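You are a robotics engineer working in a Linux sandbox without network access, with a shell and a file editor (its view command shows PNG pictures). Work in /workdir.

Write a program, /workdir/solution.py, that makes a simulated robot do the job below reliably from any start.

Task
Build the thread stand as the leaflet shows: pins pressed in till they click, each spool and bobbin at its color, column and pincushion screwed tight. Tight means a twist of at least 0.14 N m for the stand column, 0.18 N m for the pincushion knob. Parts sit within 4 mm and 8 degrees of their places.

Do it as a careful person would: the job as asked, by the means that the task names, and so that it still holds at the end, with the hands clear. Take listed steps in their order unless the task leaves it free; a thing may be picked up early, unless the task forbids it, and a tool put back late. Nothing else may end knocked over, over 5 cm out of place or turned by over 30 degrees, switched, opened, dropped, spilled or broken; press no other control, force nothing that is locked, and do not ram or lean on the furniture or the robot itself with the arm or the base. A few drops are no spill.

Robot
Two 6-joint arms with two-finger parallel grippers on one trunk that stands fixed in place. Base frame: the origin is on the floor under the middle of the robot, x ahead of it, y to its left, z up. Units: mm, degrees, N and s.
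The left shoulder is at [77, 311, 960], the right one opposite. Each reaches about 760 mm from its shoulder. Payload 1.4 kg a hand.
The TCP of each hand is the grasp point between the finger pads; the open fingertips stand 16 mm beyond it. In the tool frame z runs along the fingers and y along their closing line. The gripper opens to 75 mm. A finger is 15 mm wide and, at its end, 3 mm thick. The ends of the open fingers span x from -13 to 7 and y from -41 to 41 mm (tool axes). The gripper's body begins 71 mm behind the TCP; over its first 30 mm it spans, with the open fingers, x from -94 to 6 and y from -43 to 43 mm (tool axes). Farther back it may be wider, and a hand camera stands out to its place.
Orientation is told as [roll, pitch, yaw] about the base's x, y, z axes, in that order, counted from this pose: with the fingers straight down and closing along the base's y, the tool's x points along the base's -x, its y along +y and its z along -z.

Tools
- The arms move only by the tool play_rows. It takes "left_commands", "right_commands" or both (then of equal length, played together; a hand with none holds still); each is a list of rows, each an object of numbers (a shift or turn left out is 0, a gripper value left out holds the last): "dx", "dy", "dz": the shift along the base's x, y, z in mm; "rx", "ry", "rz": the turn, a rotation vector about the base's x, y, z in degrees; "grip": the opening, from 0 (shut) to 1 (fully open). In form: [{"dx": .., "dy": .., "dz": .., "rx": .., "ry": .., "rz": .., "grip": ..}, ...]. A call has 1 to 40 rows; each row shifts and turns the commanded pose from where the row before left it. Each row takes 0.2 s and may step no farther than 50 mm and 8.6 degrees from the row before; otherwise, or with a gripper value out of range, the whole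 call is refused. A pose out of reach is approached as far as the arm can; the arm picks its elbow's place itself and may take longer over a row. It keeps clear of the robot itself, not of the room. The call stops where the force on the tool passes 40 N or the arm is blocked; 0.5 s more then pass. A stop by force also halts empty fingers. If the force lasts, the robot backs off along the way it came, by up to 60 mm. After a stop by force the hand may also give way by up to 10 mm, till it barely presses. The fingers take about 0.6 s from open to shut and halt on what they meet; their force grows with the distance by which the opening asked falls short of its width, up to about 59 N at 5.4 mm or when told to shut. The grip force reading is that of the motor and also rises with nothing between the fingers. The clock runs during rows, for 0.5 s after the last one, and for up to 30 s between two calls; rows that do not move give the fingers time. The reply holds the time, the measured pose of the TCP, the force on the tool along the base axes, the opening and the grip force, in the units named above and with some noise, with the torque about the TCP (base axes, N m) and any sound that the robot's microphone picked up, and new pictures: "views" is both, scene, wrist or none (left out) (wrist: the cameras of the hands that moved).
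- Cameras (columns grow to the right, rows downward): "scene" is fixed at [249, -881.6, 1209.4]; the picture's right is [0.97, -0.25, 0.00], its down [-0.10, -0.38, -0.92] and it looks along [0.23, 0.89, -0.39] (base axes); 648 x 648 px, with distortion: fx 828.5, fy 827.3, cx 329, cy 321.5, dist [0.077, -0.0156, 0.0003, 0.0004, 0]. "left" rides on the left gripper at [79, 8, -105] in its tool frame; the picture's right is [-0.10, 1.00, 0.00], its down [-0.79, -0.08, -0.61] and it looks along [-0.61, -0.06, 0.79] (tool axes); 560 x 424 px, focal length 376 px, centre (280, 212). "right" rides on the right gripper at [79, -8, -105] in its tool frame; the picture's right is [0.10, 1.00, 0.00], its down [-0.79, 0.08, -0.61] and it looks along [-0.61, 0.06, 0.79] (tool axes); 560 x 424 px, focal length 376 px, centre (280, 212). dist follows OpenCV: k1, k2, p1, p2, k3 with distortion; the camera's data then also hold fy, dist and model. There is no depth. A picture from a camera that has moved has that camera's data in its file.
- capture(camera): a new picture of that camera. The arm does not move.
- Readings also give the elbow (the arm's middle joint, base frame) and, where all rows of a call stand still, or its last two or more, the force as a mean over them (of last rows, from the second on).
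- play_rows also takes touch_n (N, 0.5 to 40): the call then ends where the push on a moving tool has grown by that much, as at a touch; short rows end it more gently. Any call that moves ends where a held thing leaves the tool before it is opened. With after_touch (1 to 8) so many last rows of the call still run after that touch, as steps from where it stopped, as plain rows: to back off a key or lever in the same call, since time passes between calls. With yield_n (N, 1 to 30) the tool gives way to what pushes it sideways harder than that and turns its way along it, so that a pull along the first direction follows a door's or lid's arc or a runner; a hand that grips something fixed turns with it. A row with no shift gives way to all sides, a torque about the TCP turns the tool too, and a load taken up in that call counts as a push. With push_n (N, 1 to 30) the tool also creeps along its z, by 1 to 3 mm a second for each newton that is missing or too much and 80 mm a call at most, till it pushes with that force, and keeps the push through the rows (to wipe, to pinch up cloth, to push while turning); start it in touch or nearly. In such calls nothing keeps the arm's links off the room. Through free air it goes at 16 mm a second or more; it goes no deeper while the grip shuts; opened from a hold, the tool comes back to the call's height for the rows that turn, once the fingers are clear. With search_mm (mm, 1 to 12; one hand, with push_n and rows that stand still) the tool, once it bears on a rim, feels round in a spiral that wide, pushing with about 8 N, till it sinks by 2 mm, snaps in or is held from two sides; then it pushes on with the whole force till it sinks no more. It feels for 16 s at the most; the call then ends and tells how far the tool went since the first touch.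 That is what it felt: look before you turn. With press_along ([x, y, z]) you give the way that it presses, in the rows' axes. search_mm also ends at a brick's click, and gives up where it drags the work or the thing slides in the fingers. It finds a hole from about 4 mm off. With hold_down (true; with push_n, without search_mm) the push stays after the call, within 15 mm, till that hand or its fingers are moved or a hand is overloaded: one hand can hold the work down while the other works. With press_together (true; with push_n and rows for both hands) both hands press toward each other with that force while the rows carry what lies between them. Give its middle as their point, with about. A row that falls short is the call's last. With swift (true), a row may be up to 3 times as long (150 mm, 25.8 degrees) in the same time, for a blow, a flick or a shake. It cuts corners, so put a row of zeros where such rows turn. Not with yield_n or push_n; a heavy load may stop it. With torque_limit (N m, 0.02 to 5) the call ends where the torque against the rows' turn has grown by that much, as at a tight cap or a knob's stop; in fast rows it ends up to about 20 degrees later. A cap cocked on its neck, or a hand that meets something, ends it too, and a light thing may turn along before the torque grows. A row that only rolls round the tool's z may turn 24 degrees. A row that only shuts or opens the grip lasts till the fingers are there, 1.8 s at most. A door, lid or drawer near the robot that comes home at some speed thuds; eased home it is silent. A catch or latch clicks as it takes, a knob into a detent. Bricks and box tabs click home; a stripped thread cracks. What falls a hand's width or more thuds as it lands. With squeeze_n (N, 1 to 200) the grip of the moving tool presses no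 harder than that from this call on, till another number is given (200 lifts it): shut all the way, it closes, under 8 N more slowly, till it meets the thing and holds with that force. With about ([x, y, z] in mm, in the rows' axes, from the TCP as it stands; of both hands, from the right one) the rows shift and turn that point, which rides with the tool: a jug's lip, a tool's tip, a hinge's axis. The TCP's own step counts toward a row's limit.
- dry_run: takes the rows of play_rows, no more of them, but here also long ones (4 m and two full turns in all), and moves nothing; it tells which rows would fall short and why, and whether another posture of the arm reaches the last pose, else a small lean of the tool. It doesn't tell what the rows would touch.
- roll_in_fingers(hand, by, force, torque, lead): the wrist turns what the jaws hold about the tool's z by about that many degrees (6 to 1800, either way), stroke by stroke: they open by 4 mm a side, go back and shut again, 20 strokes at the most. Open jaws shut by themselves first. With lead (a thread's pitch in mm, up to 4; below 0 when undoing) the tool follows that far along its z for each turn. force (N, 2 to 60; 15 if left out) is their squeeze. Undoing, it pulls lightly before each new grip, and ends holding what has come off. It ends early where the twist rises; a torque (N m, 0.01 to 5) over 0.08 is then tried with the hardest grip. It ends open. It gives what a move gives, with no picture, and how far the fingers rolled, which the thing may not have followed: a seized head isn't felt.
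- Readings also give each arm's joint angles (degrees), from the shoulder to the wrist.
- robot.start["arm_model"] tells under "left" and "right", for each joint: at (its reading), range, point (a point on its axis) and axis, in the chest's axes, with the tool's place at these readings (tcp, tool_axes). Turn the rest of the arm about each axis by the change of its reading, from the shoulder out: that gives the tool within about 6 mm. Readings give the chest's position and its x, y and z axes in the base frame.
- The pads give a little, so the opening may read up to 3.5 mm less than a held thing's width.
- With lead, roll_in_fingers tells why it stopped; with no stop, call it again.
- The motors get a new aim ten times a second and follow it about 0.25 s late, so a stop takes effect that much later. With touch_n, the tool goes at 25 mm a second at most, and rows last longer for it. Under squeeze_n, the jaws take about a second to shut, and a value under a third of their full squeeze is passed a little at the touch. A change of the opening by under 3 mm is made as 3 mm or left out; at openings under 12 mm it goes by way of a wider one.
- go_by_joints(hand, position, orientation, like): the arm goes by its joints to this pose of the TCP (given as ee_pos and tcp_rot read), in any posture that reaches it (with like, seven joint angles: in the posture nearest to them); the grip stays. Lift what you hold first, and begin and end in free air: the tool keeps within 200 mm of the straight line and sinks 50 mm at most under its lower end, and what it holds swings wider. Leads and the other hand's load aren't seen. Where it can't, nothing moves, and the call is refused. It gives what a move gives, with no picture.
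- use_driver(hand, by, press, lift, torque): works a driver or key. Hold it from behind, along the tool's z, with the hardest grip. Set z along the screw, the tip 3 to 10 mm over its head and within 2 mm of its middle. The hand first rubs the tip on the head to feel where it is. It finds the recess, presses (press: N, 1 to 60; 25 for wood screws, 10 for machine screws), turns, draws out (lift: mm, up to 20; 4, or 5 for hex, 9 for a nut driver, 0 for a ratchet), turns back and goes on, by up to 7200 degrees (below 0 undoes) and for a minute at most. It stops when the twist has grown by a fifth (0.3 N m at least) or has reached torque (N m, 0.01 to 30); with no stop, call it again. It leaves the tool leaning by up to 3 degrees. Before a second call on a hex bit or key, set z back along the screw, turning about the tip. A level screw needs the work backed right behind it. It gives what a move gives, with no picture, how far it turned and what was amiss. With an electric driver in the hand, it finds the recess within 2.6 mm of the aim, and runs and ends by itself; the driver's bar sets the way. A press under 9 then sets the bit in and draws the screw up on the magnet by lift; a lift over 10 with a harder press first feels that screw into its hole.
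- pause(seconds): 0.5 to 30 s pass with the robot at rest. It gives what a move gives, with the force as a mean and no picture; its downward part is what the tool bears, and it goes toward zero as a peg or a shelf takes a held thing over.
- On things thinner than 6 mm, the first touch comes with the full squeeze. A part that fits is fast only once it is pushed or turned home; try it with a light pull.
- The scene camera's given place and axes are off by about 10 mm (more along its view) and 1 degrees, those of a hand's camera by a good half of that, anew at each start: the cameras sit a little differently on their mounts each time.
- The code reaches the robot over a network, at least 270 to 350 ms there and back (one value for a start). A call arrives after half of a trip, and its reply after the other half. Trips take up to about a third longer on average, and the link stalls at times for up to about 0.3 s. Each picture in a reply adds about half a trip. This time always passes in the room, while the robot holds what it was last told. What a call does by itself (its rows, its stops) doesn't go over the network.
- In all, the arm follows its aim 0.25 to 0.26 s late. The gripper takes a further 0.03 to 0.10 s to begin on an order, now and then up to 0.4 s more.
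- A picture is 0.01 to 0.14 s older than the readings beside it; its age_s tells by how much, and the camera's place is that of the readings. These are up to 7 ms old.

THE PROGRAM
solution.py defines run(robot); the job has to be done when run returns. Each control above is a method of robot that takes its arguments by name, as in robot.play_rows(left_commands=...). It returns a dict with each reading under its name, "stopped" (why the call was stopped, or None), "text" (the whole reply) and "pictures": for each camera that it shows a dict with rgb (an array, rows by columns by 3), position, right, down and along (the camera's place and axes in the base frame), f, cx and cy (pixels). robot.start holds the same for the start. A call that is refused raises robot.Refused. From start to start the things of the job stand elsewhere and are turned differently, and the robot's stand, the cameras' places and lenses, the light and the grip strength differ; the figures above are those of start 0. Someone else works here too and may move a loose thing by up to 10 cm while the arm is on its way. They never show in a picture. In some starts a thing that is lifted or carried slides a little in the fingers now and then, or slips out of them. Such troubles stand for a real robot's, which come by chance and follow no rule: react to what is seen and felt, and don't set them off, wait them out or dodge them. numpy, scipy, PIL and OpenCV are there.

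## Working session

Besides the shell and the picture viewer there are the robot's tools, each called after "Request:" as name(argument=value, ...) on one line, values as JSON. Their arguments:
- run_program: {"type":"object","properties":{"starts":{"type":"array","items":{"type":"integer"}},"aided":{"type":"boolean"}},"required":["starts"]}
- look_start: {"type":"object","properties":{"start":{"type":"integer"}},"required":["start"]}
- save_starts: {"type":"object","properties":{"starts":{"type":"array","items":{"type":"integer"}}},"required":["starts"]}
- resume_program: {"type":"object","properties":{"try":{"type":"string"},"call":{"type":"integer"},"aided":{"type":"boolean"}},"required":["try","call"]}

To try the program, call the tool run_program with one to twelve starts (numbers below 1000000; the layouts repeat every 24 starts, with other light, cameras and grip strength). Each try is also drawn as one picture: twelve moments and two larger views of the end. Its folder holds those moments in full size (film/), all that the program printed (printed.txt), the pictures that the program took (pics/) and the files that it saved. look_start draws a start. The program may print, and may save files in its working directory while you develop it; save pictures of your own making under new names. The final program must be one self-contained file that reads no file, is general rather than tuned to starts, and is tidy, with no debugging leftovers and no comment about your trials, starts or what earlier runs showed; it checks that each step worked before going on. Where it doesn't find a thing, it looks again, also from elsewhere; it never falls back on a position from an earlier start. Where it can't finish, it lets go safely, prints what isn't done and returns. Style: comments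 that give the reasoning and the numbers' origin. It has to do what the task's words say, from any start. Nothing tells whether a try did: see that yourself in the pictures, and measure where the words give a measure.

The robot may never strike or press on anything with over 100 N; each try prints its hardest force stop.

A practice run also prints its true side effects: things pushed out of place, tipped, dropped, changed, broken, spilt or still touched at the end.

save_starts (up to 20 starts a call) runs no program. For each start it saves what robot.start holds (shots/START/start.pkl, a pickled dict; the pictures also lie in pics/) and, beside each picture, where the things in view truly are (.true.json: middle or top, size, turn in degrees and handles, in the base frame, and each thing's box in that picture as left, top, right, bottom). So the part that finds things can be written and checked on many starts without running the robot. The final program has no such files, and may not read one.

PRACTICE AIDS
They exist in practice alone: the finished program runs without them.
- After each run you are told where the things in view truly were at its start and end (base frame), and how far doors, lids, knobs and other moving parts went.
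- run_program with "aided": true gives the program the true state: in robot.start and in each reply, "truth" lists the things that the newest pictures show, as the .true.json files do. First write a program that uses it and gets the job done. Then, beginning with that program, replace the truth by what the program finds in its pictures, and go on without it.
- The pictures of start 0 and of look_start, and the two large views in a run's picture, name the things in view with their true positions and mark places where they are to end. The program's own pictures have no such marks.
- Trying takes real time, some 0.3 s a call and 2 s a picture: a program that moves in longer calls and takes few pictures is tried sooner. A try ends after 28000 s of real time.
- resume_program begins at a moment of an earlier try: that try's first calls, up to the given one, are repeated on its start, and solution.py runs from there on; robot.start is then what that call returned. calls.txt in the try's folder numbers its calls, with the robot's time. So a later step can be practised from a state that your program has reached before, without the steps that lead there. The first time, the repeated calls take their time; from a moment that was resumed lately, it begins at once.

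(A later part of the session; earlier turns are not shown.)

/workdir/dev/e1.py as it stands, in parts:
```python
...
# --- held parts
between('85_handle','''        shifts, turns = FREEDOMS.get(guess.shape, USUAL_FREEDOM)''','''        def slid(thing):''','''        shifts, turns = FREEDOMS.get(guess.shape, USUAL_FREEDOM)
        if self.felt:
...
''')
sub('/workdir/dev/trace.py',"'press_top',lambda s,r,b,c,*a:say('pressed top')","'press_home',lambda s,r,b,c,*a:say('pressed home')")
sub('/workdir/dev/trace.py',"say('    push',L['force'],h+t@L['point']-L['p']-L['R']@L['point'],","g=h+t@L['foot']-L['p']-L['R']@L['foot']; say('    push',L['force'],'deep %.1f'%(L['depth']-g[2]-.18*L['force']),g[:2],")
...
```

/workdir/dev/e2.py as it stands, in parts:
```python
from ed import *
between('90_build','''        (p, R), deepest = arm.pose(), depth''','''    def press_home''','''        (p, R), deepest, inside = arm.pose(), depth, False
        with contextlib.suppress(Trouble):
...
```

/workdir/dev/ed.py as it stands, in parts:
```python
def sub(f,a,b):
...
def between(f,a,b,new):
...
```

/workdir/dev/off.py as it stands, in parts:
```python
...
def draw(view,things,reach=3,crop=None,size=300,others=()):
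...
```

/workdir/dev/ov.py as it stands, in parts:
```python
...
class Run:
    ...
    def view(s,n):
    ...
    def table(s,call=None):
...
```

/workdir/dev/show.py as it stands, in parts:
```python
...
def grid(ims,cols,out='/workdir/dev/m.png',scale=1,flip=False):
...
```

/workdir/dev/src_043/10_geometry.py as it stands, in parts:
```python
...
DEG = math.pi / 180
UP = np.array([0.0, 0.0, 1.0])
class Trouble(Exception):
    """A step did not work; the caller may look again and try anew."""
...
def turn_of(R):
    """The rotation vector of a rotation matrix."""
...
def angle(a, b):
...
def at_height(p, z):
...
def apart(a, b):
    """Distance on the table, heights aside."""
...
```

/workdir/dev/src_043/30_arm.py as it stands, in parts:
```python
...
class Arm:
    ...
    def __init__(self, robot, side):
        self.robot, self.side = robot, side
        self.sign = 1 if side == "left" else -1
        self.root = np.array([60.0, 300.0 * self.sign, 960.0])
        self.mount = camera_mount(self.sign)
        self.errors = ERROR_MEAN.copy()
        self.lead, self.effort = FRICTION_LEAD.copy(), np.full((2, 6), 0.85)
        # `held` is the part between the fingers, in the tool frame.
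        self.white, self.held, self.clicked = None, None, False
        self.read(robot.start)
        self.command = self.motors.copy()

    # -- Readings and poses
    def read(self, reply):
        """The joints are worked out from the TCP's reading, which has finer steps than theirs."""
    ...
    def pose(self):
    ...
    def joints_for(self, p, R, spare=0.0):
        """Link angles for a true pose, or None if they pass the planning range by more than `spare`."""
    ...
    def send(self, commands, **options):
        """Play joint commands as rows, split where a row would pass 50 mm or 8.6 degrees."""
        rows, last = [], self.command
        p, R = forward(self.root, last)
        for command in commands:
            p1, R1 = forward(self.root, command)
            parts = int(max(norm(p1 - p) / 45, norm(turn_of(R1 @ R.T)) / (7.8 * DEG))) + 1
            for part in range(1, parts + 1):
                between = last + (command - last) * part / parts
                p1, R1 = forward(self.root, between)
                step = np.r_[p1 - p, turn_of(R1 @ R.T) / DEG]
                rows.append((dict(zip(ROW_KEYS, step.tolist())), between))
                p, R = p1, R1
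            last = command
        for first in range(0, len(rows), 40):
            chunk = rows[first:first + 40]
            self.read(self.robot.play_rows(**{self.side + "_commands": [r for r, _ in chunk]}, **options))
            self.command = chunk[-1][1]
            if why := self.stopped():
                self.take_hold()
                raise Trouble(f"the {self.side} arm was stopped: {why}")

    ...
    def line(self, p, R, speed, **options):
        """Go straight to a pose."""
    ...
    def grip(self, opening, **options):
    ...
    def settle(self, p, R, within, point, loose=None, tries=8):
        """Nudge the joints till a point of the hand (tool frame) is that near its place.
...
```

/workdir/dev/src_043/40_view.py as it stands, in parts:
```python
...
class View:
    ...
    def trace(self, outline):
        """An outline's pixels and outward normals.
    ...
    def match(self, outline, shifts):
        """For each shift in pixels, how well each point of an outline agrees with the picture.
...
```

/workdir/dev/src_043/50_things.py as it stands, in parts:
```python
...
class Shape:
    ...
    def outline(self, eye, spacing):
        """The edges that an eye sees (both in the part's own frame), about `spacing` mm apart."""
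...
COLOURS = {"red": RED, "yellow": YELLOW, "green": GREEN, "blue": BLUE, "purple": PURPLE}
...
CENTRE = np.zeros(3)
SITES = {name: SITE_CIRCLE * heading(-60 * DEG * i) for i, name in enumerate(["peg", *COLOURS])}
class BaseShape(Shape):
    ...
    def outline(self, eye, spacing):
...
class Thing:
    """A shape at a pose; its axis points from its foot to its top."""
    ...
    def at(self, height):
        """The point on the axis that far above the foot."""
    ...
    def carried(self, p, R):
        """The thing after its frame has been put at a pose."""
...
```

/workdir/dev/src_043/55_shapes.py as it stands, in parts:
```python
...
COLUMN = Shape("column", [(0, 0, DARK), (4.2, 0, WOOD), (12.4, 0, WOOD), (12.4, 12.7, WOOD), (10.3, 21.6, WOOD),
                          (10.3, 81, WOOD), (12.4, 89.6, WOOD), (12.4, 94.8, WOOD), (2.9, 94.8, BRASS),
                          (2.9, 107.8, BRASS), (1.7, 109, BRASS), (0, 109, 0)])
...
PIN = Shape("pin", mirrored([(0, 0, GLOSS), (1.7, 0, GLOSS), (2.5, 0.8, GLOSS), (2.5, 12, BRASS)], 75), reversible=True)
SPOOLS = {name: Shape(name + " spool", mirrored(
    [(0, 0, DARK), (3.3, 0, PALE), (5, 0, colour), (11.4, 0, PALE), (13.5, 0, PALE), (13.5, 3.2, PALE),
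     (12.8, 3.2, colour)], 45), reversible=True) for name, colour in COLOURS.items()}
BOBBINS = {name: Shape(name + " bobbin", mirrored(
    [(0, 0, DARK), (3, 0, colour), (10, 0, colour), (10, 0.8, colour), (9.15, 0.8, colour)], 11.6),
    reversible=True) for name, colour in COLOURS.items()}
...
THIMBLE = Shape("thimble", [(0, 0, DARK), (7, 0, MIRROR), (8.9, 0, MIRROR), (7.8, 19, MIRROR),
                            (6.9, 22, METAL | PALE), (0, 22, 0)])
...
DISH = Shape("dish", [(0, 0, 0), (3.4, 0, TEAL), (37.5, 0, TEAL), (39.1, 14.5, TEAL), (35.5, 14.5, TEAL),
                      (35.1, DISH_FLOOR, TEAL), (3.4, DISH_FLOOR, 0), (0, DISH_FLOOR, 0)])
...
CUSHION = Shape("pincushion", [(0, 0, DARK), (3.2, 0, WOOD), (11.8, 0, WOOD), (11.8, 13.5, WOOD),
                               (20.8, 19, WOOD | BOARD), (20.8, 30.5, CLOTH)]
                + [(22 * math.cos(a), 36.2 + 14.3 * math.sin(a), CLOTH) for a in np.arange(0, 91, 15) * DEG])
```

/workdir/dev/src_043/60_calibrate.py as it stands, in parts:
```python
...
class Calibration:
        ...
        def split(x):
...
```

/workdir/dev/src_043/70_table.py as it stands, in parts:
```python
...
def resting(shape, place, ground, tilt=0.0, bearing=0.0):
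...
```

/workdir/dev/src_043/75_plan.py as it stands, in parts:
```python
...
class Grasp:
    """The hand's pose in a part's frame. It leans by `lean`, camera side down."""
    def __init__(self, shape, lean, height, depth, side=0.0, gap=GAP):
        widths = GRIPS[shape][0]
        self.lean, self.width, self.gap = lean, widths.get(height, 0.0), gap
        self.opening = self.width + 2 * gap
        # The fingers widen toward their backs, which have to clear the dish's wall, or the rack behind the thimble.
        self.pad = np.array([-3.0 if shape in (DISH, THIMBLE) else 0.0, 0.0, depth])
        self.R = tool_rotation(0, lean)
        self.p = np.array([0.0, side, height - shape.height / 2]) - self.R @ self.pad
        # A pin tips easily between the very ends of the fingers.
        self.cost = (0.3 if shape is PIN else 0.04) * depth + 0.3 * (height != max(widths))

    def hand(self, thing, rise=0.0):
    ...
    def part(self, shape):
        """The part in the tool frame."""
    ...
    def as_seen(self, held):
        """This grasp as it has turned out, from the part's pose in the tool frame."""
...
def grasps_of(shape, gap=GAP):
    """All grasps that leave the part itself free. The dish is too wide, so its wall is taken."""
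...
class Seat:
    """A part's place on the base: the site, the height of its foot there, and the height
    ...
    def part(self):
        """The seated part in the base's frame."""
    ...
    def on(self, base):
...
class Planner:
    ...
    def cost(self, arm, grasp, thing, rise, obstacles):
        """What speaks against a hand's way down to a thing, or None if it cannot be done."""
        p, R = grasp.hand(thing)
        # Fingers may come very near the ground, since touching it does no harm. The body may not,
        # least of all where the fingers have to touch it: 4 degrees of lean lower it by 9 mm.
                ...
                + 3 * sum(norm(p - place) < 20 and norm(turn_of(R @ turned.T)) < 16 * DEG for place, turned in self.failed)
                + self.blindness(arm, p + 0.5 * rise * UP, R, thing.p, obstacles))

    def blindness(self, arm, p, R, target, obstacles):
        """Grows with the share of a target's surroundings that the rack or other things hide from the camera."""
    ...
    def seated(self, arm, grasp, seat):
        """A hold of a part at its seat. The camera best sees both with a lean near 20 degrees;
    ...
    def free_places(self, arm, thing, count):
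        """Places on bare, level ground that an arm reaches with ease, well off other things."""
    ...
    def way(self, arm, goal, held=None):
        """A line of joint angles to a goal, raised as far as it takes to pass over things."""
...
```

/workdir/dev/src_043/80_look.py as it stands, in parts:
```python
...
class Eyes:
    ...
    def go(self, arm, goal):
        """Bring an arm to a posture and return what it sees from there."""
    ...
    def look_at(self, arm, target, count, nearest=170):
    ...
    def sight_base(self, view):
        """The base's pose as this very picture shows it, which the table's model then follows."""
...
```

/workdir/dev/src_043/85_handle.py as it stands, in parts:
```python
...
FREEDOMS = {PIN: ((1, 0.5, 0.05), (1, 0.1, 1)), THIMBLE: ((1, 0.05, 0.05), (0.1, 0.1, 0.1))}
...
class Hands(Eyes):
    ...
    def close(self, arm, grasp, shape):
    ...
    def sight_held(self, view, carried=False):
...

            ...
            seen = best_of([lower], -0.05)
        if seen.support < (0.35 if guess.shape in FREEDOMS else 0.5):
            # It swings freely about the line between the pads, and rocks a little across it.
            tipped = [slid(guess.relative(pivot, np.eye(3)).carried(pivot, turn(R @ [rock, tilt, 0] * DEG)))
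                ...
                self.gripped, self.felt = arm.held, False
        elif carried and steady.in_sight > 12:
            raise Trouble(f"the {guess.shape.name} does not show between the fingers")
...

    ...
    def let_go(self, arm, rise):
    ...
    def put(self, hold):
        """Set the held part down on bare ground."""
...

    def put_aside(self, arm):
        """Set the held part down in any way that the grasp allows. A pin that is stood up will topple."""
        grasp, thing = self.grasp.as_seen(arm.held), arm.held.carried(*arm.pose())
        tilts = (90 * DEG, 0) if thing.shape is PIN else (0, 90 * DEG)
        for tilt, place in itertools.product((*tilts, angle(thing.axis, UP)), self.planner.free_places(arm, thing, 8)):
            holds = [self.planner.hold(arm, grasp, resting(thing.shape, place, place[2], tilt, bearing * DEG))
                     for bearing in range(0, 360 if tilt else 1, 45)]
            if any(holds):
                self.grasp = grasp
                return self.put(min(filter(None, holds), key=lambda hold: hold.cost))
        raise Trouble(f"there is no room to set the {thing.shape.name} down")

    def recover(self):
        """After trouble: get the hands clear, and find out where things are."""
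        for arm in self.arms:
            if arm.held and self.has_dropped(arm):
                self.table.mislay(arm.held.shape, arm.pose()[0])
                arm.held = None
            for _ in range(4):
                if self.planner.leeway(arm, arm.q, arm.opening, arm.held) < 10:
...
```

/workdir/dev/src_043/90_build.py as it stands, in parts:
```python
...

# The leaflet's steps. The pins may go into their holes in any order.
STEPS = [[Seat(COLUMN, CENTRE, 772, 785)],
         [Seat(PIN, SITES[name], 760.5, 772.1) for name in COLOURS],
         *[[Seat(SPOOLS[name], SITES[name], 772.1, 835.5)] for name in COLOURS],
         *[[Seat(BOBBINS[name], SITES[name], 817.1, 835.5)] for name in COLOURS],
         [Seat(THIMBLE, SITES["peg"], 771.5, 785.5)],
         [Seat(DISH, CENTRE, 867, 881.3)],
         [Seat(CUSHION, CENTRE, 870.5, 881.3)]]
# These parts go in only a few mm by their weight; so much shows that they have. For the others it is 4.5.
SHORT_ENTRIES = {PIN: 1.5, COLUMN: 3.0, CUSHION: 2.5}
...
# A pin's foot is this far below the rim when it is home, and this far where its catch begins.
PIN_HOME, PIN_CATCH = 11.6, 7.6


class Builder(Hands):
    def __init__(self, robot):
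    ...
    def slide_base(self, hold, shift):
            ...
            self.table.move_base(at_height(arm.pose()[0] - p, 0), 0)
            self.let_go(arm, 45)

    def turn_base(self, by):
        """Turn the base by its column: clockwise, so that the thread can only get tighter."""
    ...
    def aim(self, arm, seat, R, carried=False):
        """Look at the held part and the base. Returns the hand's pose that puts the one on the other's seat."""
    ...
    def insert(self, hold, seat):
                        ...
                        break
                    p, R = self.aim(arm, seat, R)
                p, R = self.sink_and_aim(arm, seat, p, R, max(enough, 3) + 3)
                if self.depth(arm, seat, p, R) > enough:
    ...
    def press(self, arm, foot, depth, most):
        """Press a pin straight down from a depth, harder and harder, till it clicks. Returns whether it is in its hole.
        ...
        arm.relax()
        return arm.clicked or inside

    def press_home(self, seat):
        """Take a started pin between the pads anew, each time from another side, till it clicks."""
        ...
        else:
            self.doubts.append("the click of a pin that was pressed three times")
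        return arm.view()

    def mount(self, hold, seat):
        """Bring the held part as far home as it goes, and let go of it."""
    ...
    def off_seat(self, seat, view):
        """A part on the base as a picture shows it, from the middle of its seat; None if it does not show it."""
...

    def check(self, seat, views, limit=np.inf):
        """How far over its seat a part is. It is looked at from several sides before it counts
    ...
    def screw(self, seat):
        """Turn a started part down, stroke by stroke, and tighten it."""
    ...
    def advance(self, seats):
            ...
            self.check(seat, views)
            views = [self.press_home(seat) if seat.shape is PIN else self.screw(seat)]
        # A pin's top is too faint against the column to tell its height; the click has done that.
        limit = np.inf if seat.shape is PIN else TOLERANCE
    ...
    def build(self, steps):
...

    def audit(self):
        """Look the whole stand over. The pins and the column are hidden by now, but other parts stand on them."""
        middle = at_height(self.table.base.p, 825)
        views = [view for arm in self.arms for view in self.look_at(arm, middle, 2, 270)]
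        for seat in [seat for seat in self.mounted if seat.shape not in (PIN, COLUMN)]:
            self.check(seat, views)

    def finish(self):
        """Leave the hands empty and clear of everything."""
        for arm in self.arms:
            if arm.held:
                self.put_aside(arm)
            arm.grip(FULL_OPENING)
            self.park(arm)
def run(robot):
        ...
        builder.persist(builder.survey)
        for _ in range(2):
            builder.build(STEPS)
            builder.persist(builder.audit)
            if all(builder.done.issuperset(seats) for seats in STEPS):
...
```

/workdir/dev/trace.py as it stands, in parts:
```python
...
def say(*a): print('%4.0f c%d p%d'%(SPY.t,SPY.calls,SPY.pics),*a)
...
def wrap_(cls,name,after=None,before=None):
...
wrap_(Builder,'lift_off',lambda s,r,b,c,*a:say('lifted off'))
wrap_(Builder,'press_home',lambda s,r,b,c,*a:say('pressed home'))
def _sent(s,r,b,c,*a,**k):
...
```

```bash
cd /workdir; sed -n 1,252p src/50_things.py; cat src/20_hand.py | sed -n 1,56p
```

```text
# ---------------------------------------------------------------------------
# The parts: all are turned shapes, so a profile tells what is seen of them
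# from any side and how near a point is to them.
# ---------------------------------------------------------------------------

TABLE, BOARD_TOP, BASE_TOP = 750.0, 758.0, 771.5


class Shape:
    """A profile of (radius, height, material) runs from the axis at the foot round to the
    axis at the top. A material reaches from its corner to the next. The origin is at half height."""

    def __init__(self, name, profile, reversible=False):
        self.name, self.reversible = name, reversible
        corners = np.array([corner[:2] for corner in profile], float)
        self.radius, self.height = corners[:, 0].max(), corners[:, 1].max()
        self.size = math.hypot(self.radius, self.height / 2)
        self.corners = corners - [0, self.height / 2]
        self.materials = [corner[2] for corner in profile]
        self.runs = np.roll(self.corners, -1, axis=0) - self.corners
        self.lengths = np.hypot(*self.runs.T)
        self.runs /= self.lengths[:, None]
        # Points on the surface, about 3 mm apart.
        rings = [corner + run * way for corner, run, length in zip(self.corners[:-1], self.runs, self.lengths)
                 for way in np.arange(0, length, 3)]
        self.surface = np.array([at_height(r * heading(a), z) for r, z in rings
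                                 for a in np.linspace(0, 2 * math.pi, int(2 * r) + 1, endpoint=False)])
        # A table of signed distances in steps of 0.25 mm, to 12 mm outside the part.
        self.origin = np.array([0.0, -self.height / 2 - 12])
        solid = np.zeros((int(4 * self.height) + 97, int(4 * self.radius) + 49), np.uint8)
        cv2.fillPoly(solid, [np.round((self.corners - self.origin) * 4).astype(np.int32)], 1)
        self.distances = (cv2.distanceTransform(1 - solid, cv2.DIST_L2, 5)
                          - cv2.distanceTransform(solid, cv2.DIST_L2, 5)) / 4

    def distance(self, radius, height):
        rows, columns = self.distances.shape
        column, row = radius * 4 + 0.5, (height - self.origin[1]) * 4 + 0.5
        c, r = np.minimum(column, columns - 1), np.clip(row, 0, rows - 1)
        return self.distances[r.astype(int), c.astype(int)] + np.hypot(column - c, row - r) / 4

    def rest_height(self, tilt):
        """How high the origin is when the shape touches the ground with its axis at this tilt."""
        return (self.corners[:, 0] * math.sin(tilt) - self.corners[:, 1] * math.cos(tilt)).max()

    def outline(self, eye, spacing):
        """The edges that an eye sees (both in the part's own frame), about `spacing` mm apart."""
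        far, bearing = math.hypot(eye[0], eye[1]) + 1e-6, math.atan2(eye[1], eye[0])
        outward = self.runs[:, ::-1] * [1, -1]
        # A band faces the eye where gain * cos(angle from the eye's bearing) > level.
        gain = outward[:, 0] * far
        level = outward[:, 0] * self.corners[:, 0] - outward[:, 1] * (eye[2] - self.corners[:, 1])
        found = []
        for i, (r, z) in enumerate(self.corners):
            (dr, dz), (pr, pz) = self.runs[i], self.runs[i - 1]
            here, before = self.materials[i], self.materials[i - 1]
            if abs(level[i]) < abs(gain[i]) and outward[i, 0] > 0 and here:
                count = max(1, round(self.lengths[i] / spacing))
                way = (np.arange(count) + 0.5) * self.lengths[i] / count
                for side in (-1, 1):
                    a = side * math.acos(level[i] / gain[i])
                    found += [(r + dr * s, z + dz * s, a, dr, 0, dz, -dz, 0, dr, here, 0) for s in way]
            if r < 1:
                continue
            bend = pr * dz - pz * dr
            crease = not here & before or abs(bend) > 0.8
            count = int(np.clip(2 * math.pi * r / spacing, 10, 90))
            for a in (np.arange(count) + 0.5) * 2 * math.pi / count:
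                facing = gain[i] * math.cos(a) > level[i], gain[i - 1] * math.cos(a) > level[i - 1]
                if facing[0] and here and (crease if facing[1] else bend > 0):
                    found.append((r, z, a, 0, 1, 0, dr, 0, dz, here, before * facing[1]))
                elif facing[1] and before and (crease if facing[0] else bend > 0):
                    found.append((r, z, a, 0, 1, 0, -pr, 0, -pz, before, 0))
        rows = np.array(found).reshape(-1, 11)
        c, s = np.cos(rows[:, 2] + bearing), np.sin(rows[:, 2] + bearing)
        points = np.c_[rows[:, 0] * c, rows[:, 0] * s, rows[:, 1]]
        tangents, inward = (np.c_[v[:, 0] * c - v[:, 1] * s, v[:, 0] * s + v[:, 1] * c, v[:, 2]]
                            for v in (rows[:, 3:6], rows[:, 6:9]))
        # Drop what the part itself covers.
        rays = eye - points
        rays /= np.linalg.norm(rays, axis=1)[:, None]
        probes = points[:, None] + rays[:, None] * np.geomspace(1, 2 * self.size, 24)[:, None]
        clear = self.distance(np.hypot(probes[..., 0], probes[..., 1]), probes[..., 2]).min(1) > -0.6
        return [a[clear] for a in (points, tangents, inward, rows[:, 9].astype(np.uint16),
                                   rows[:, 10].astype(np.uint16))]


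# The base, as the leaflet shows it from above: clockwise from the peg, 60 degrees apart.
COLOURS = {"red": RED, "yellow": YELLOW, "green": GREEN, "blue": BLUE, "purple": PURPLE}
SITE_CIRCLE, DISC_RADIUS, DISC_RISE = 57.4, 18.4, 0.6
CENTRE = np.zeros(3)
SITES = {name: SITE_CIRCLE * heading(-60 * DEG * i) for i, name in enumerate(["peg", *COLOURS])}


class BaseShape(Shape):
    """The base adds the rims of its coloured discs, which tell how it is turned, and the
    parts that stand on it. These are upright things in its own frame."""

    def __init__(self, parts=()):
        super().__init__("base", [(0, 0, 0), (82, 0.6, WOOD), (82, 20, WOOD), (0, 20, 0)])
        self.parts = list(parts)

    def outline(self, eye, spacing):
        pieces = [(None, super().outline(eye, 1.5 * spacing))]
        count = int(np.clip(2 * math.pi * DISC_RADIUS / spacing, 16, 48))
        out = np.array([heading(a) for a in np.arange(count) * 2 * math.pi / count])
        for name, colour in COLOURS.items():
            middle = at_height(SITES[name], self.height / 2 + DISC_RISE)
            pieces.append((None, [middle + DISC_RADIUS * out, np.cross(UP, out), -out,
                                  np.full(count, colour, np.uint16), np.full(count, WOOD, np.uint16)]))
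        for part in self.parts:
            points, tangents, inward, inner, outer = part.shape.outline(eye - part.p, spacing)
            # Parts that are only slipped on have a millimetre of play.
            play = 0 if part.shape in (STUD, PEG, COLUMN, PIN) else ROUGH
            pieces.append((part, [part.p + points, tangents, inward, inner | play, outer]))
        columns = [np.concatenate(column) for column in zip(*(piece for _, piece in pieces))]
        owners = np.concatenate([np.full(len(piece[0]), id(owner)) for owner, piece in pieces])
        clear = (owners == id(None)) | (columns[0][:, 2] > self.height / 2 - 0.5)
        for part in self.parts:
            clear &= (owners == id(part)) | ~part.covers(columns[0], eye)
        return [column[clear] for column in columns]


class Thing:
    """A shape at a pose; its axis points from its foot to its top."""

    def __init__(self, shape, p, R):
        self.shape, self.p, self.R = shape, np.array(p, float), R
        self.support = self.evidence = self.in_sight = 0.0

    @property
    def axis(self):
        return self.R[:, 2]

    def at(self, height):
        """The point on the axis that far above the foot."""
        return self.p + self.axis * (height - self.shape.height / 2)

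    def carried(self, p, R):
        """The thing after its frame has been put at a pose."""
        return Thing(self.shape, p + R @ self.p, R @ self.R)

    def relative(self, p, R):
        """The thing in the frame of a pose."""
        thing = copy.copy(self)
        thing.p, thing.R = (self.p - p) @ R, R.T @ self.R
        return thing

    def surface(self):
        return self.p + self.shape.surface @ self.R.T

    def distance(self, points):
        offset = points - self.p
        height = offset @ self.axis
        return self.shape.distance(np.sqrt(np.maximum((offset ** 2).sum(-1) - height ** 2, 0)), height)

    def outline(self, view, others=()):
        spacing = max(4 * norm(view.eye - self.p) / view.f, self.shape.size / 18)
        points, tangents, inward, inner, outer = self.shape.outline((view.eye - self.p) @ self.R, spacing)
        points = self.p + points @ self.R.T
        clear = np.ones(len(points), bool)
        for other in others:
            if norm(other.p - self.p) > 1 or other.shape is not self.shape:
                clear &= ~other.covers(points, view.eye)
        return points[clear], tangents[clear] @ self.R.T, inward[clear] @ self.R.T, inner[clear], outer[clear]

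    def covers(self, points, eye):
        """Which points the cylinder round this thing hides from an eye. The dish is open at the top."""
        start, ray = (eye - self.p) @ self.R, (points - eye) @ self.R
        a = (ray[:, :2] ** 2).sum(1) + 1e-9
        middle = -ray[:, :2] @ start[:2] / a
        spread = middle ** 2 - (start[:2] @ start[:2] - self.shape.radius ** 2) / a
        half = np.sqrt(np.maximum(spread, 0))
        ends = (np.array([[-0.5], [0.5]]) * self.shape.height - start[2]) / (ray[:, 2] + 1e-9)
        enter, leave = np.maximum(middle - half, ends.min(0)), np.minimum(middle + half, ends.max(0))
        covered = (spread > 0) & (enter < np.minimum(leave, 0.985)) & (leave > 0)
        return covered & ((leave < 1) | (ends.min(0) < middle - half)) if self.shape is DISH else covered


def search(guess, views, spans, frame=np.eye(3), others=()):
    """Try a guessed thing at all places up to `spans` mm along the first two axes of frame.

    Returns it at the best one, with the agreement summed over its outline as evidence.
    """
    step = max(1.7 * min(norm(view.eye - guess.p) / view.f for view in views), max(spans) / 22)
    a, b = (grid.ravel() for grid in np.meshgrid(*[np.arange(-int(s / step), int(s / step) + 1) for s in spans]))
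    places = guess.p + step * (np.outer(a, frame[:, 0]) + np.outer(b, frame[:, 1]))
    total = np.zeros(len(places))
    for view in views:
        outline = guess.outline(view, others)
        skip = len(outline[0]) // 90 + 1
        shifts = view.project(places) - view.project(guess.p)
        total += skip * view.match([column[::skip] for column in outline], shifts).sum(0)
    best = (total - 0.1 * abs(total.max()) * (a * a + b * b) * (step / max(spans)) ** 2).argmax()
    thing = Thing(guess.shape, places[best], guess.R)
    thing.evidence = total[best]
    return thing


def fit(guess, views, shifts, turns, reaches=(4, 3, 2), frame=np.eye(3), others=(), pivot=None, start=None):
    """Move a guessed thing onto its edges in the pictures, and return it as a new one.

    shifts (mm) and turns (degrees) say how far off the guess may be along and about the
    axes of frame, at the point pivot. The thing is placed as the last picture shows it; the
    other cameras may be a millimetre off. The result's evidence is the number of its
    outline's points that lie on edges, and its support their share.
    """
    thing = Thing(guess.shape, (start or guess).p, (start or guess).R)
    views, offsets = [copy.copy(view) for view in views], np.zeros(3 * len(views) - 3)
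    prior = np.eye(6 + len(offsets))
    prior[:3, :3] = frame.T / np.array(shifts, float)[:, None]
    prior[3:6, 3:6] = frame.T / (np.array(turns, float)[:, None] * DEG)
    lever = np.zeros(3) if pivot is None else (pivot - guess.p) @ guess.R
    for reach in reaches:
        anchor = thing.p + thing.R @ lever
        slopes, misses, sures, weights, in_sight = [np.zeros((0, len(prior)))], [[]], [[]], [[]], 0
        for index, view in enumerate(views):
            outline = thing.outline(view, others)
            if len(outline[0]) == 0:
                continue
            rough = 1 + (outline[3] >= ROUGH) * 0.8 * view.f / norm(view.eye - thing.p)
            seen, sure, normals, pixels = view.edges(outline, max(reach, round(rough.max())))
            in_sight += seen.sum()
            points, sure, normals, pixels, rough = (a[sure > 0] for a in (outline[0], sure, normals, pixels, rough))
            # How each point's pixel moves along its normal as the point moves.
            local = (points - view.eye) @ view.axes
            slope = np.c_[normals, -(normals * local[:, :2]).sum(1) / local[:, 2]] * (view.f / local[:, 2:])
            slope = slope @ view.axes.T / rough[:, None]
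            slopes.append(np.c_[slope, np.cross(points - anchor, slope), np.kron(np.eye(len(views))[index, :-1], slope)])
            misses.append(((pixels - view.project(points)) * normals).sum(1) / rough)
            sures.append(sure)
            # Errors within a picture are related: it counts as 20 points of 0.4 pixels at most.
            weights.append(sure * min(1, 20 / max(sure.sum(), 1)) / 0.4 ** 2)
        slopes, misses, sures, weights = (np.concatenate(a) for a in (slopes, misses, sures, weights))
        drift = prior @ np.r_[anchor - guess.p - guess.R @ lever, turn_of(thing.R @ guess.R.T), offsets]
        left = misses
        for scale in (reach, reach / 2, reach / 3, reach / 3):
            weighted = slopes.T * (weights / (1 + (left / scale) ** 2) ** 2)
            step = np.linalg.solve(weighted @ slopes + prior.T @ prior, weighted @ misses - prior.T @ drift)
            left = misses - slopes @ step
        thing.R = turn(step[3:6]) @ thing.R
        thing.p = anchor + step[:3] - thing.R @ lever
        offsets += step[6:]
        for view, shift in zip(views, step[6:].reshape(-1, 3)):
            view.eye = view.eye - shift
        thing.evidence = float(sures @ np.exp(-(left / 1.2) ** 2))
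        # A handful of points prove nothing, however well they fit.
        thing.support, thing.in_sight = thing.evidence / max(in_sight, 12), in_sight
        if thing.evidence < 3:
            break
    return thing


# ---------------------------------------------------------------------------
# The hand's shape, in the tool frame. The task gives the finger ends and the
# body; the rest is measured from pictures that one hand took of the other.
# ---------------------------------------------------------------------------

FULL_OPENING = 75.0
# Cuts through a finger: z, from x, to x, and its thickness at these two ends.
FINGER_CUTS = np.array([(16, -6, 6, 3, 3.5), (8, -13, 6, 3.5, 4.8), (1, -20, 6, 4, 6), (-9, -26, 6, 5, 8),
                        (-22, -34, 6, 8, 14), (-43, -51, 6, 14, 23), (-50, -64, 6, 17, 26),
                        (-64, -92, 6, 20, 26)], float)
# The corner of a finger's end that the camera sees as its apex (x, y beyond the pad, z).
FINGER_APEX = np.array([5.5, 2.3, 16.0])
# The carriage that the fingers ride on begins here (x, z).
CARRIAGE_EDGE = (12.0, -71.0)
# Boxes round the body, the wrist, the camera (of either hand) and its rod.
HAND_BOXES = np.array([[(-96, -46, -170), (12, 46, -69)], [(-118, -50, -270), (0, 50, -160)],
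                       [(72, -21, -133), (104, 21, -101)], [(-20, -15, -124), (80, 15, -106)]], float)
# The camera is a cube of 24 mm that leans within its box.
CAMERA_CORNERS = [(x, y, z) for x, z in ((71, -115), (90, -100), (105, -119)) for y in (-21, 21)]


def finger_corners(cut, opening, side):
    z, back, front, thin, thick = cut
    corners = np.array([(back, 0, z), (front, 0, z), (back, thin, z), (front, thick, z)])
    return (corners + [0, opening / 2, 0]) * [1, side, 1]


@functools.lru_cache(None)
def hand_corners(opening):
    """The points of the hand that come lowest, however it leans."""
    fingers = [finger_corners(cut, opening, side) for cut in FINGER_CUTS for side in (-1, 1)]
    return np.vstack(fingers + [list(itertools.product(*box.T)) for box in HAND_BOXES[:2]] + [CAMERA_CORNERS])


def hand_distance(points, opening):
    """About how far points (tool frame) are from the hand; below 0 inside."""
    x, y, z = points.T
    depths, backs, _, _, thicknesses = FINGER_CUTS[::-1].T
    beyond = abs(y) - opening / 2
    # The factors allow for the slant of the finger's back and outer face.
    gaps = [np.array([np.maximum(0.75 * (np.interp(z, depths, backs) - x), x - 6),
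                      np.maximum(-beyond, 0.92 * (beyond - np.interp(z, depths, thicknesses))),
                      np.maximum(z - 16, -70 - z)])]
    gaps += [np.maximum(low - points, points - high).T for low, high in HAND_BOXES]
    gaps = np.array(gaps)
    return (np.sqrt((np.maximum(gaps, 0) ** 2).sum(1)) + np.minimum(gaps.max(1), 0)).min(0)


def camera_mount(sign):
    """Place and axes (right, down, along) of a hand's camera as the task gives them."""
    along = unit([-0.6092, -0.0597 * sign, 0.7908])
    right = unit([-0.0974 * sign, 0.9953, 0.0])
    down = unit(cross(along, right))
    return np.array([79.0, 8.0 * sign, -105.0]), np.array([cross(down, along), down, along]).T
```

```bash
cd /workdir/dev; cat > t31.py <<'EOF'
from ov import *
def audit_views(r):
    # the views after the last '=====' without a name
    lines=open(f'/workdir/runs/{r.d}/out.txt').read().split('\n')
    L=[l for l in lines if l.endswith('=====')]
    if not L: return []
    n=int(L[0].split()[2][1:]); return [k for k in range(n+1,n+5) if k in r.V]
if __name__=='__main__':
    ims=[]
    for d in sys.argv[1:]:
        r=Run(d); tb=r.table()
        for n in audit_views(r):
            w=r.view(n); ims.append(draw(w,[],crop=(at_height(tb.base.p,830),95),size=450)[::-1,::-1].copy())
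    grid(ims,4)
EOF
python t31.py 040_start147 043_start177
```

```text
(no output)
```

View /workdir/dev/m.png

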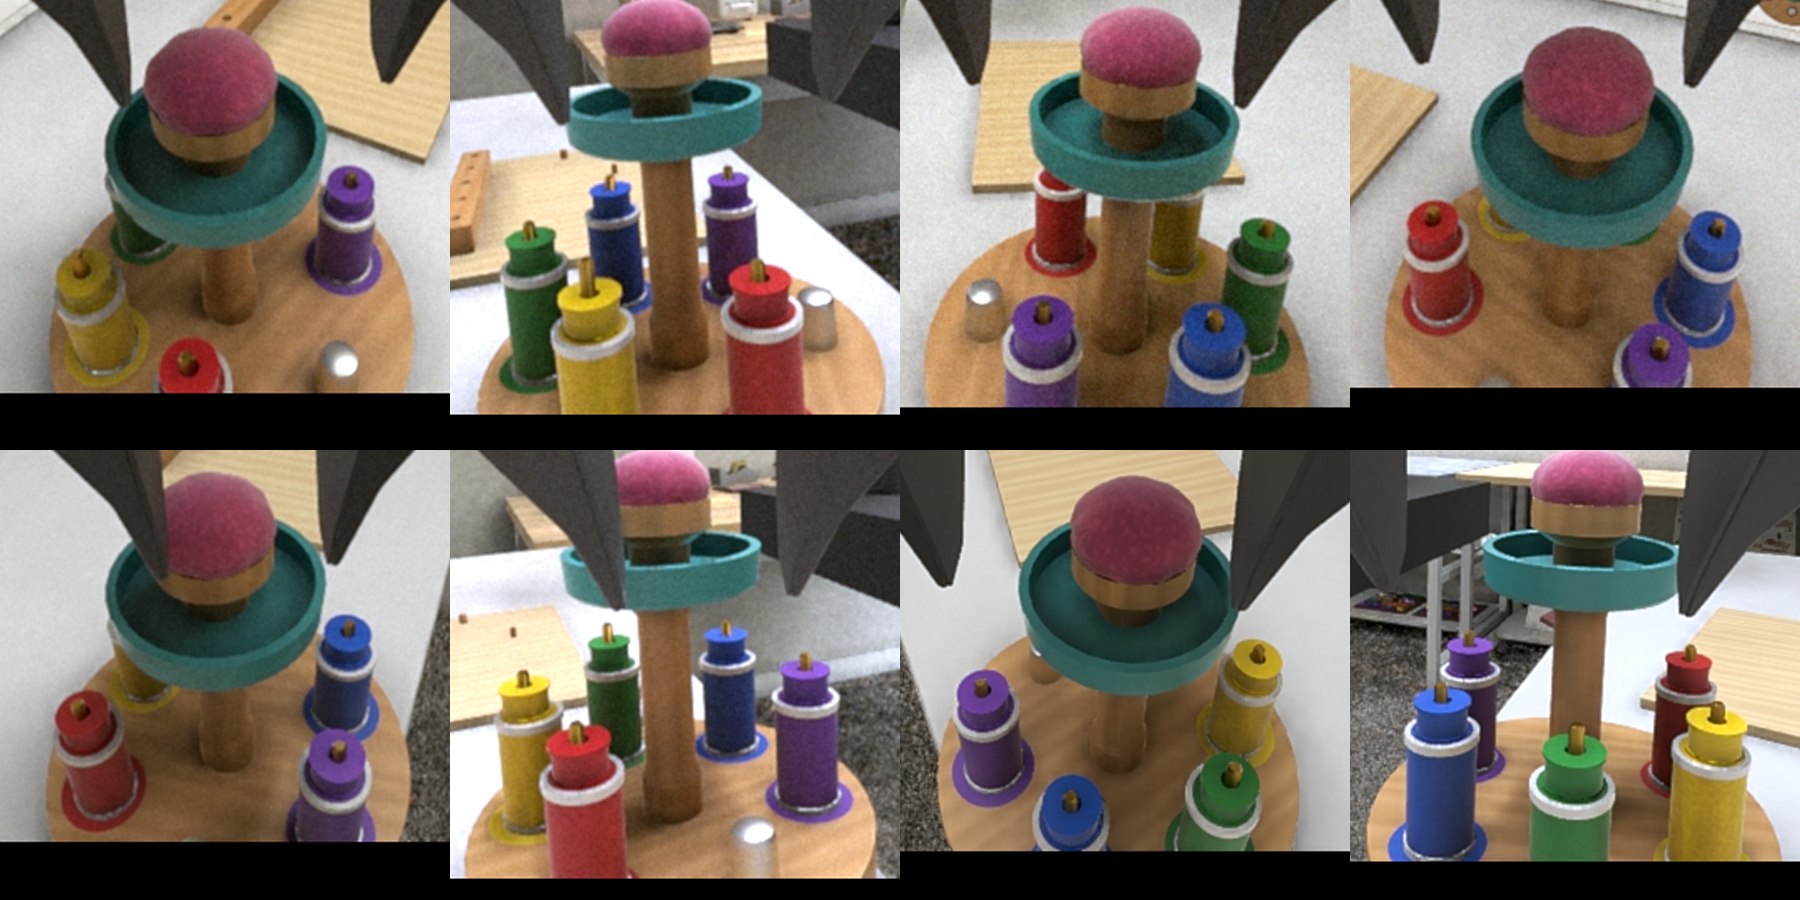

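```bash
cd /workdir/dev; cat > t32.py <<'EOF'
from t31 import *
class B(Builder):
    def __init__(s,tb):
        s.table=tb; s.mounted={}
        for seats in STEPS:
            for seat in seats:
                m=[p for p in tb.base.shape.parts if p.shape is seat.shape and apart(p.p,seat.site)<1]
                if m: s.mounted[seat]=m[0]
        s.done=set(s.mounted)
H=np.arange(-2,9)
def scores(b,seat,view):
    bob=next(x for x in b.mounted if x.shape in BOBBINS.values() and apart(x.site,seat.site)<1)
    try: seen=b.off_seat(bob,view); base=b.sight_base(view)
    except Trouble: return None
    if seen is None: return None
    bobbin=seen.carried(bob.on(base).p,np.eye(3))
    others=[p.carried(base.p,base.R) for p in base.shape.parts if apart(p.p,seat.site)>1]
    out=[]
    top=bobbin.at(bobbin.shape.height)
    for h in H:
        pin=Thing(PIN,top+(835.5-828.7+h-37.5)*UP,np.eye(3))
        o=pin.outline(view,others); keep=o[0][:,2]>top[2]
        sh=np.array([(a,c) for a in(-1,0,1) for c in(-.5,0,.5)])
        out.append(view.match([c[keep] for c in o],sh).sum(0).max() if keep.any() else 0)
    return np.array(out)
np.set_printoptions(precision=1,suppress=True,linewidth=200)
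if __name__=='__main__':
  for d in sorted(glob.glob('/workdir/runs/04[03]_*')):
    r=Run(d.split('/')[-1]); N=audit_views(r)
    if not N: continue
    b=B(r.table()); V=[r.view(n) for n in N]; o=[]
    for w in V: w.arm.held=None
    for seat in STEPS[1]:
        S=[s for s in(scores(b,seat,w) for w in V) if s is not None]
        t=np.sum(S,0) if S else np.zeros(len(H))
        o.append('%2d (%.1f/%.1f) %s'%(H[t.argmax()],t.max(),t[2],[int(H[s.argmax()]) for s in S]))
    print(r.d[:3],r.d[9:],' | '.join(o),flush=True)
EOF
time python t32.py
```

```text
040 131  1 (19.7/19.7) [0, -1, 0] |  0 (31.6/31.6) [1, 0, -1, -1] | -1 (27.5/25.7) [1, -1, 0, 8] | -1 (16.4/13.6) [0, 5, -2, -1] | -1 (15.0/13.2) [-1, -1]
040 132 -1 (22.8/22.6) [-1, -1, 0, -1] |  0 (34.5/34.5) [-1, -1, 0, -1] |  0 (15.7/15.7) [-1, -2, 0] | -2 (10.5/9.7) [-2, 1] | -1 (25.3/23.1) [-1, 0, -1]
040 133  1 (5.6/5.2) [1] |  0 (12.8/12.8) [4, 0] |  0 (16.8/16.8) [0, -1, 4] | -1 (18.1/15.7) [-1, 0, -1] | -1 (26.7/23.4) [-1, -1, 0, -1]
040 135 -1 (24.9/20.9) [-1, 2, -1, -1] |  1 (32.8/30.2) [1, 2, 1, 2] |  0 (21.2/21.2) [0, -2, 0] | -2 (7.5/4.0) [-2, -2] | -1 (8.6/7.0) [-2, -1, -2]
040 140 -1 (21.0/18.9) [1, -2, -1, -1] | -1 (31.6/29.6) [-1, -1, -1, -1] | -1 (17.4/17.3) [0, 4, -2] | -1 (6.5/6.0) [-1] | -1 (10.4/9.1) [0, -1, 1]
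040 142 -1 (24.7/19.2) [3, 0, -1, -1] | -1 (35.2/34.6) [0, -1, 0, -1] |  0 (23.1/23.1) [1, 0, -2, -2] | -1 (12.1/11.5) [0, -1, -1] | -1 (19.4/19.2) [0, -2, -1]
040 144  0 (18.4/18.4) [-1, 0, 0] | -1 (21.4/18.6) [4, -1, -1] | -1 (7.7/4.5) [-1, -2] |  0 (17.4/17.4) [0, 0, -2] | -1 (29.6/28.4) [0, 0, -1, -1]
040 147 -1 (12.4/10.2) [1, -1, 4] |  5 (13.4/2.8) [5, 5] | -1 (15.1/14.7) [0, -1] | -1 (19.0/16.0) [1, -1, -1] | -1 (22.8/19.8) [-2, -2, -1, -1]
040 150  0 (16.4/16.4) [0, 0] |  0 (33.3/33.3) [0, 1, -1, -1] |  0 (33.0/33.0) [1, 0, -1, -1] | -1 (22.7/20.1) [-1, -1, -1] | -1 (23.4/20.1) [-1, -1, -1]
043 134  0 (24.0/24.0) [0, 0, -1, 0] | -1 (36.0/34.4) [-1, -1, -1, -1] | -1 (22.5/20.5) [-1, -1, -2, -1] | -1 (11.6/10.9) [0, -1, -2] | -1 (14.3/12.5) [-1, -2]
043 151 -1 (24.5/24.0) [0, -1, -1, 2] | -1 (24.2/22.1) [-1, -1, -1] | -1 (18.3/15.4) [0, -2, -1] | -2 (7.2/5.4) [0, -2] | -1 (16.6/14.2) [0, -1, -2]
043 160  0 (22.5/22.5) [-1, -1, -1, 0] | -1 (7.2/6.8) [7, 2, -2] |  1 (11.4/11.2) [0, 1] | -2 (12.9/8.7) [-2, -1, -2] | -1 (18.0/12.0) [-2, -1, -1]
043 161 -1 (12.5/11.7) [2, 4, -1] | -1 (21.8/19.3) [2, -1, -2] | -1 (22.7/18.9) [-1, 0, 0, -1] | -1 (22.1/15.8) [-1, -1, -2, -1] | -1 (19.0/17.0) [-2, -1, -1]
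043 162  0 (16.2/16.2) [0, -1, 0] | -1 (24.9/22.1) [0, 1, -1, -1] |  0 (22.5/22.5) [1, -1, 0, 5] | -1 (14.4/13.3) [-1, -1, -2] |  0 (17.2/17.2) [1, 0]
043 163  0 (17.6/17.6) [3, 0, -1] |  0 (22.8/22.8) [0, -1, -1] | -1 (19.2/19.1) [-2, 0, 0, -1] | -1 (23.2/22.1) [-1, -1, 0, 0] | -1 (27.8/25.5) [-1, 0, 0, -1]
043 164  1 (22.3/21.6) [4, 0, 2, 1] |  0 (36.3/36.3) [-1, 0, -1, -1] | -1 (16.8/16.2) [1, -1, -2, -2] |  1 (4.5/4.5) [1] | -1 (8.7/7.7) [-1, -2]
043 165 -1 (24.4/18.1) [-1, -2, 4, -1] | -1 (12.2/9.1) [0, -1] |  0 (19.7/19.7) [0, -1, 0] |  0 (19.7/19.7) [0, 0, 0] |  0 (22.4/22.4) [0, -1, 0]
043 172 -1 (16.2/15.5) [1, -1, 0] | -1 (19.6/17.6) [-1, 0, -2] |  0 (15.7/15.7) [-1, -1, 0] | -2 (12.0/10.7) [0, -2, -1, 0] | -1 (21.3/15.6) [-1, -1, 0, -1]
043 177 -2 (17.8/17.1) [0, -2, 0] | -1 (26.3/26.2) [-1, 0, 0] |  2 (19.7/16.9) [1, 2, 2] | -1 (20.8/15.5) [-2, -1, -1, -1] | -1 (25.2/20.0) [-1, -1, -1, -2]
real	6m35.108s
user	6m33.052s
sys	0m0.627s
```

```bash
cd /workdir/dev; cat ed.py; cat > e44.py <<'EOF'
from ed import *
# rounding
sub('30_arm','''        self.command = self.motors.copy()
''','''        self.command, self.remainder = self.motors.copy(), np.zeros(6)
''')
sub('30_arm','''        """Play joint commands as rows, split where a row would pass 50 mm or 8.6 degrees."""
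''','''        """Play joint commands as rows, split where a row would pass 50 mm or 8.6 degrees.

        The robot rounds a row to 0.1 mm, which would add up to millimetres in the course of
        the job. So rows are sent rounded, and the remainder is carried over to the next.
        """
''')
sub('30_arm','''                step = np.r_[p1 - p, turn_of(R1 @ R.T) / DEG]
''','''                exact = np.r_[p1 - p, turn_of(R1 @ R.T) / DEG] + self.remainder
                step = np.r_[exact[:3].round(1), exact[3:].round(2)]
                self.remainder = exact - step
''')
# planner
sub('75_plan',"widths.get(height, 0.0)","widths.get(height, 2 * shape.radius)")
sub('75_plan',"self.blindness(arm, p + 0.5 * rise * UP, R, thing.p, obstacles))","self.blindness(arm, p + 0.5 * rise * UP, R, thing.at(min(thing.shape.height / 2, 20)), obstacles))")
# held
between('85_handle','''        if seen.support < (0.35 if guess.shape in FREEDOMS else 0.5):''','''            # It swings freely''','''        # The thimble's outline is too faint to tell more; the fingers' opening shows that it is there.
        distinct = guess.shape is not THIMBLE
        if distinct and seen.support < (0.35 if guess.shape is PIN else 0.5):
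''')
sub('85_handle',"elif carried and steady.in_sight > 12:","elif carried and distinct and steady.in_sight > 12:")
between('85_handle','''    def put_aside(self, arm):''','''    def recover(self):''','''    def put_aside(self, arm):
        """Set the held part down in any way that the grasp allows. A pin that is stood up will topple.

        If it seems to sit so that nothing will do, it is taken to sit as it was meant to.
        """
        thing = arm.held.carried(*arm.pose())
        tilts = (90 * DEG, 0) if thing.shape is PIN else (0, 90 * DEG)
        for grasp, tilt, place in itertools.product((self.grasp.as_seen(arm.held), self.grasp),
                                                    (*tilts, angle(thing.axis, UP)),
                                                    self.planner.free_places(arm, thing, 8)):
            holds = [self.planner.hold(arm, grasp, resting(thing.shape, place, place[2], tilt, bearing * DEG))
                     for bearing in range(0, 360 if tilt else 1, 45)]
            if any(holds):
                self.grasp = grasp
                arm.held = self.gripped = grasp.part(thing.shape)
                return self.put(min(filter(None, holds), key=lambda hold: hold.cost))
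        raise Trouble(f"there is no room to set the {thing.shape.name} down")

''')
# pins
sub('90_build','''                    p, R = self.aim(arm, seat, R)
                p, R = self.sink_and_aim''','''                    # A pin that has slid up unseen would seem to be in its hole while it stands on the rim.
                    p, R = self.aim(arm, seat, R, carried=seat.shape is PIN)
                p, R = self.sink_and_aim''')
sub('90_build','''        return arm.clicked or inside
''','''        # One that seems all the way home without a click has slid instead.
        return arm.clicked or inside and deepest < PIN_HOME - 0.5
''')
between('90_build','''    def press_home(self, seat):''','''    def mount(self''','''    def press_anew(self, seat, height, grasps):
        """Take a pin that stands some mm too high by one of these grasps, and press it. Returns whether it clicked."""
        raised = Seat(PIN, seat.site, seat.foot + height, seat.entry)
        holds = [self.planner.seated(arm, grasp, raised) for arm in self.arms for grasp in grasps]
        hold = min(filter(None, holds), key=lambda hold: hold.cost + hold.grasp.cost, default=None)
        if hold is None:
            raise Trouble("a pin that stands too high is out of reach")
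        arm, grasp, self.grasp = hold.arm, hold.grasp, hold.grasp
        self.planner.failed.append(grasp.hand(hold.thing))
        arm.grip(grasp.opening)
        view = self.go(arm, arm.joints_for(*grasp.hand(hold.thing, hold.rise)))
        p, R = grasp.hand(Thing(PIN, raised.on(self.sight_base(view)).p, hold.thing.R))
        arm.line(p, R, 25)
        arm.settle(p, R, within=1.4, point=grasp.pad, tries=6)
        arm.clicked = False
        self.close(arm, grasp, PIN)
        self.press(arm, grasp.part(PIN).at(0), PIN_HOME - height, 24)
        self.let_go(arm, hold.rise)
        return arm.clicked

    def press_home(self, seat):
        """Press a started pin, each time from another side, till it clicks."""
        grasps = [grasp for grasp in grasps_of(PIN) if not grasp.pad[2]]
        if not any(self.press_anew(seat, PIN_HOME - PIN_CATCH, grasps) for _ in range(3)):
            self.doubts.append("the click of a pin that was pressed three times")

''')
sub('90_build','''            views = [self.press_home(seat) if seat.shape is PIN else self.screw(seat)]
''','''            views = self.press_home(seat) if seat.shape is PIN else self.screw(seat)
''')
sub('90_build','''            self.doubts.append("the click of a pin that was pressed three times")
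''','''            self.doubts.append("the click of a pin that was pressed three times")
        return []
''')
sub('90_build','''                self.let_go(arm, 45)
                return arm.view()
''','''                self.let_go(arm, 45)
                return [arm.view()]
''')
sub('90_build','''    def check(self, seat, views, limit=np.inf):''','''    def pin_rise(self, seat, bobbin, views):
        """How far a pin has come up, from the length of its tip above the bobbin in all pictures together."""
        rises = np.arange(-2, 9)
        scores, play = np.zeros(len(rises)), np.array(list(itertools.product((-1, 0, 1), (-0.5, 0, 0.5))))
        for view in views:
            with contextlib.suppress(Trouble):
                base, seen = self.sight_base(view), self.off_seat(bobbin, view)
                others = [part.carried(base.p, base.R) for part in base.shape.parts if apart(part.p, seat.site) > 1]
                for index, rise in enumerate(rises if seen else ()):
                    outline = seat.on(base).carried(seen.p + rise * UP, np.eye(3)).outline(view, others)
                    tip = outline[0][:, 2] > bobbin.on(base).at(bobbin.shape.height)[2] + seen.p[2]
                    scores[index] += view.match([column[tip] for column in outline], play).sum(0).max()
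        return rises[scores.argmax()]

    def check(self, seat, views, limit=np.inf):''')
between('90_build','''    def audit(self):''','''    def finish(self):''','''    def audit(self):
        """Look the stand over. The column and the pins are mostly hidden by now, but other parts stand on them."""
        middle = at_height(self.table.base.p, 825)
        views = [view for arm in self.arms for view in self.look_at(arm, middle, 2, 270)]
        for seat in [seat for seat in self.mounted if seat.shape not in (PIN, COLUMN)]:
            self.check(seat, views)
        # A jolt can lift a pin out of its catch. Its tip is measured to within a millimetre.
        for seat, bobbin in zip(PIN_SEATS, BOBBIN_SEATS):
            if bobbin in self.mounted and (rise := self.pin_rise(seat, bobbin, views)) > 1:
                self.press_anew(seat, max(rise, 3), TIP_GRASPS)
                raise Trouble(f"a pin had come up by {rise} mm")

''')
between('90_build','''# The leaflet's steps.''','''# These parts go in''','''# The leaflet's steps. The pins may go into their holes in any order.
PIN_SEATS = [Seat(PIN, SITES[name], 760.5, 772.1) for name in COLOURS]
SPOOL_SEATS = [Seat(SPOOLS[name], SITES[name], 772.1, 835.5) for name in COLOURS]
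BOBBIN_SEATS = [Seat(BOBBINS[name], SITES[name], 817.1, 835.5) for name in COLOURS]
STEPS = [[Seat(COLUMN, CENTRE, 772, 785)], PIN_SEATS, *([seat] for seat in SPOOL_SEATS + BOBBIN_SEATS),
         [Seat(THIMBLE, SITES["peg"], 771.5, 785.5)], [Seat(DISH, CENTRE, 867, 881.3)],
         [Seat(CUSHION, CENTRE, 870.5, 881.3)]]
''')
sub('90_build','''PIN_HOME, PIN_CATCH = 11.6, 7.6
''','''PIN_HOME, PIN_CATCH = 11.6, 7.6
# The fingers' ends can take the 7 mm of a pin that stand out over its bobbin.
TIP_GRASPS = [Grasp(PIN, lean * DEG, 74, 13) for lean in range(-12, 43, 6)]
''')
sub('90_build','''        for _ in range(2):
            builder.build(STEPS)
''','''        # The stand is first looked over before the thimble and the dish are in the way.
        for steps in (STEPS[:-3], STEPS, STEPS):
            builder.build(steps)
''')
EOF
python e44.py; grep -n "distinct" -A3 ../src/85_handle.py | head -30
python - <<'EOF'
s=open('/workdir/dev/trace.py').read()
s=s.replace("wrap_(Builder,'press_home',","wrap_(Builder,'pin_rise',lambda s,r,b,c,*a:say('pin rise',r,'cpu%.0f'%c))\nwrap_(Builder,'press_anew',lambda s,r,b,c,*a:say('pressed anew',r))\nwrap_(Builder,'press_home',")
open('/workdir/dev/trace.py','w').write(s)
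EOF
cat y3.py | head -30
```

```text
def sub(f,a,b):
    f='/workdir/src/'+f.removesuffix('.py')+'.py' if '/' not in f else f; s=open(f).read(); assert s.count(a)>=1,(f,a); open(f,'w').write(s.replace(a,b))
def between(f,a,b,new):
    f='/workdir/src/'+f.removesuffix('.py')+'.py' if '/' not in f else f; s=open(f).read(); i=s.index(a); j=s.index(b,i) if b else len(s); open(f,'w').write(s[:i]+new+s[j:])
139:        distinct = guess.shape is not THIMBLE
140:        if distinct and seen.support < (0.35 if guess.shape is PIN else 0.5):
141-            # It swings freely about the line between the pads, and rocks a little across it.
142-            tipped = [slid(guess.relative(pivot, np.eye(3)).carried(pivot, turn(R @ [rock, tilt, 0] * DEG)))
143-                      for tilt in range(-42, 43, 6) for rock in (-6, -3, 0, 3, 6)]
--
150:        elif carried and distinct and steady.in_sight > 12:
151-            raise Trouble(f"the {guess.shape.name} does not show between the fingers")
152-        return arm.held
153-
@dev
def run(robot):
    b=Builder(robot); b.persist(b.survey); onward(b,[STEPS[12]],limit=900,tries=5)
```

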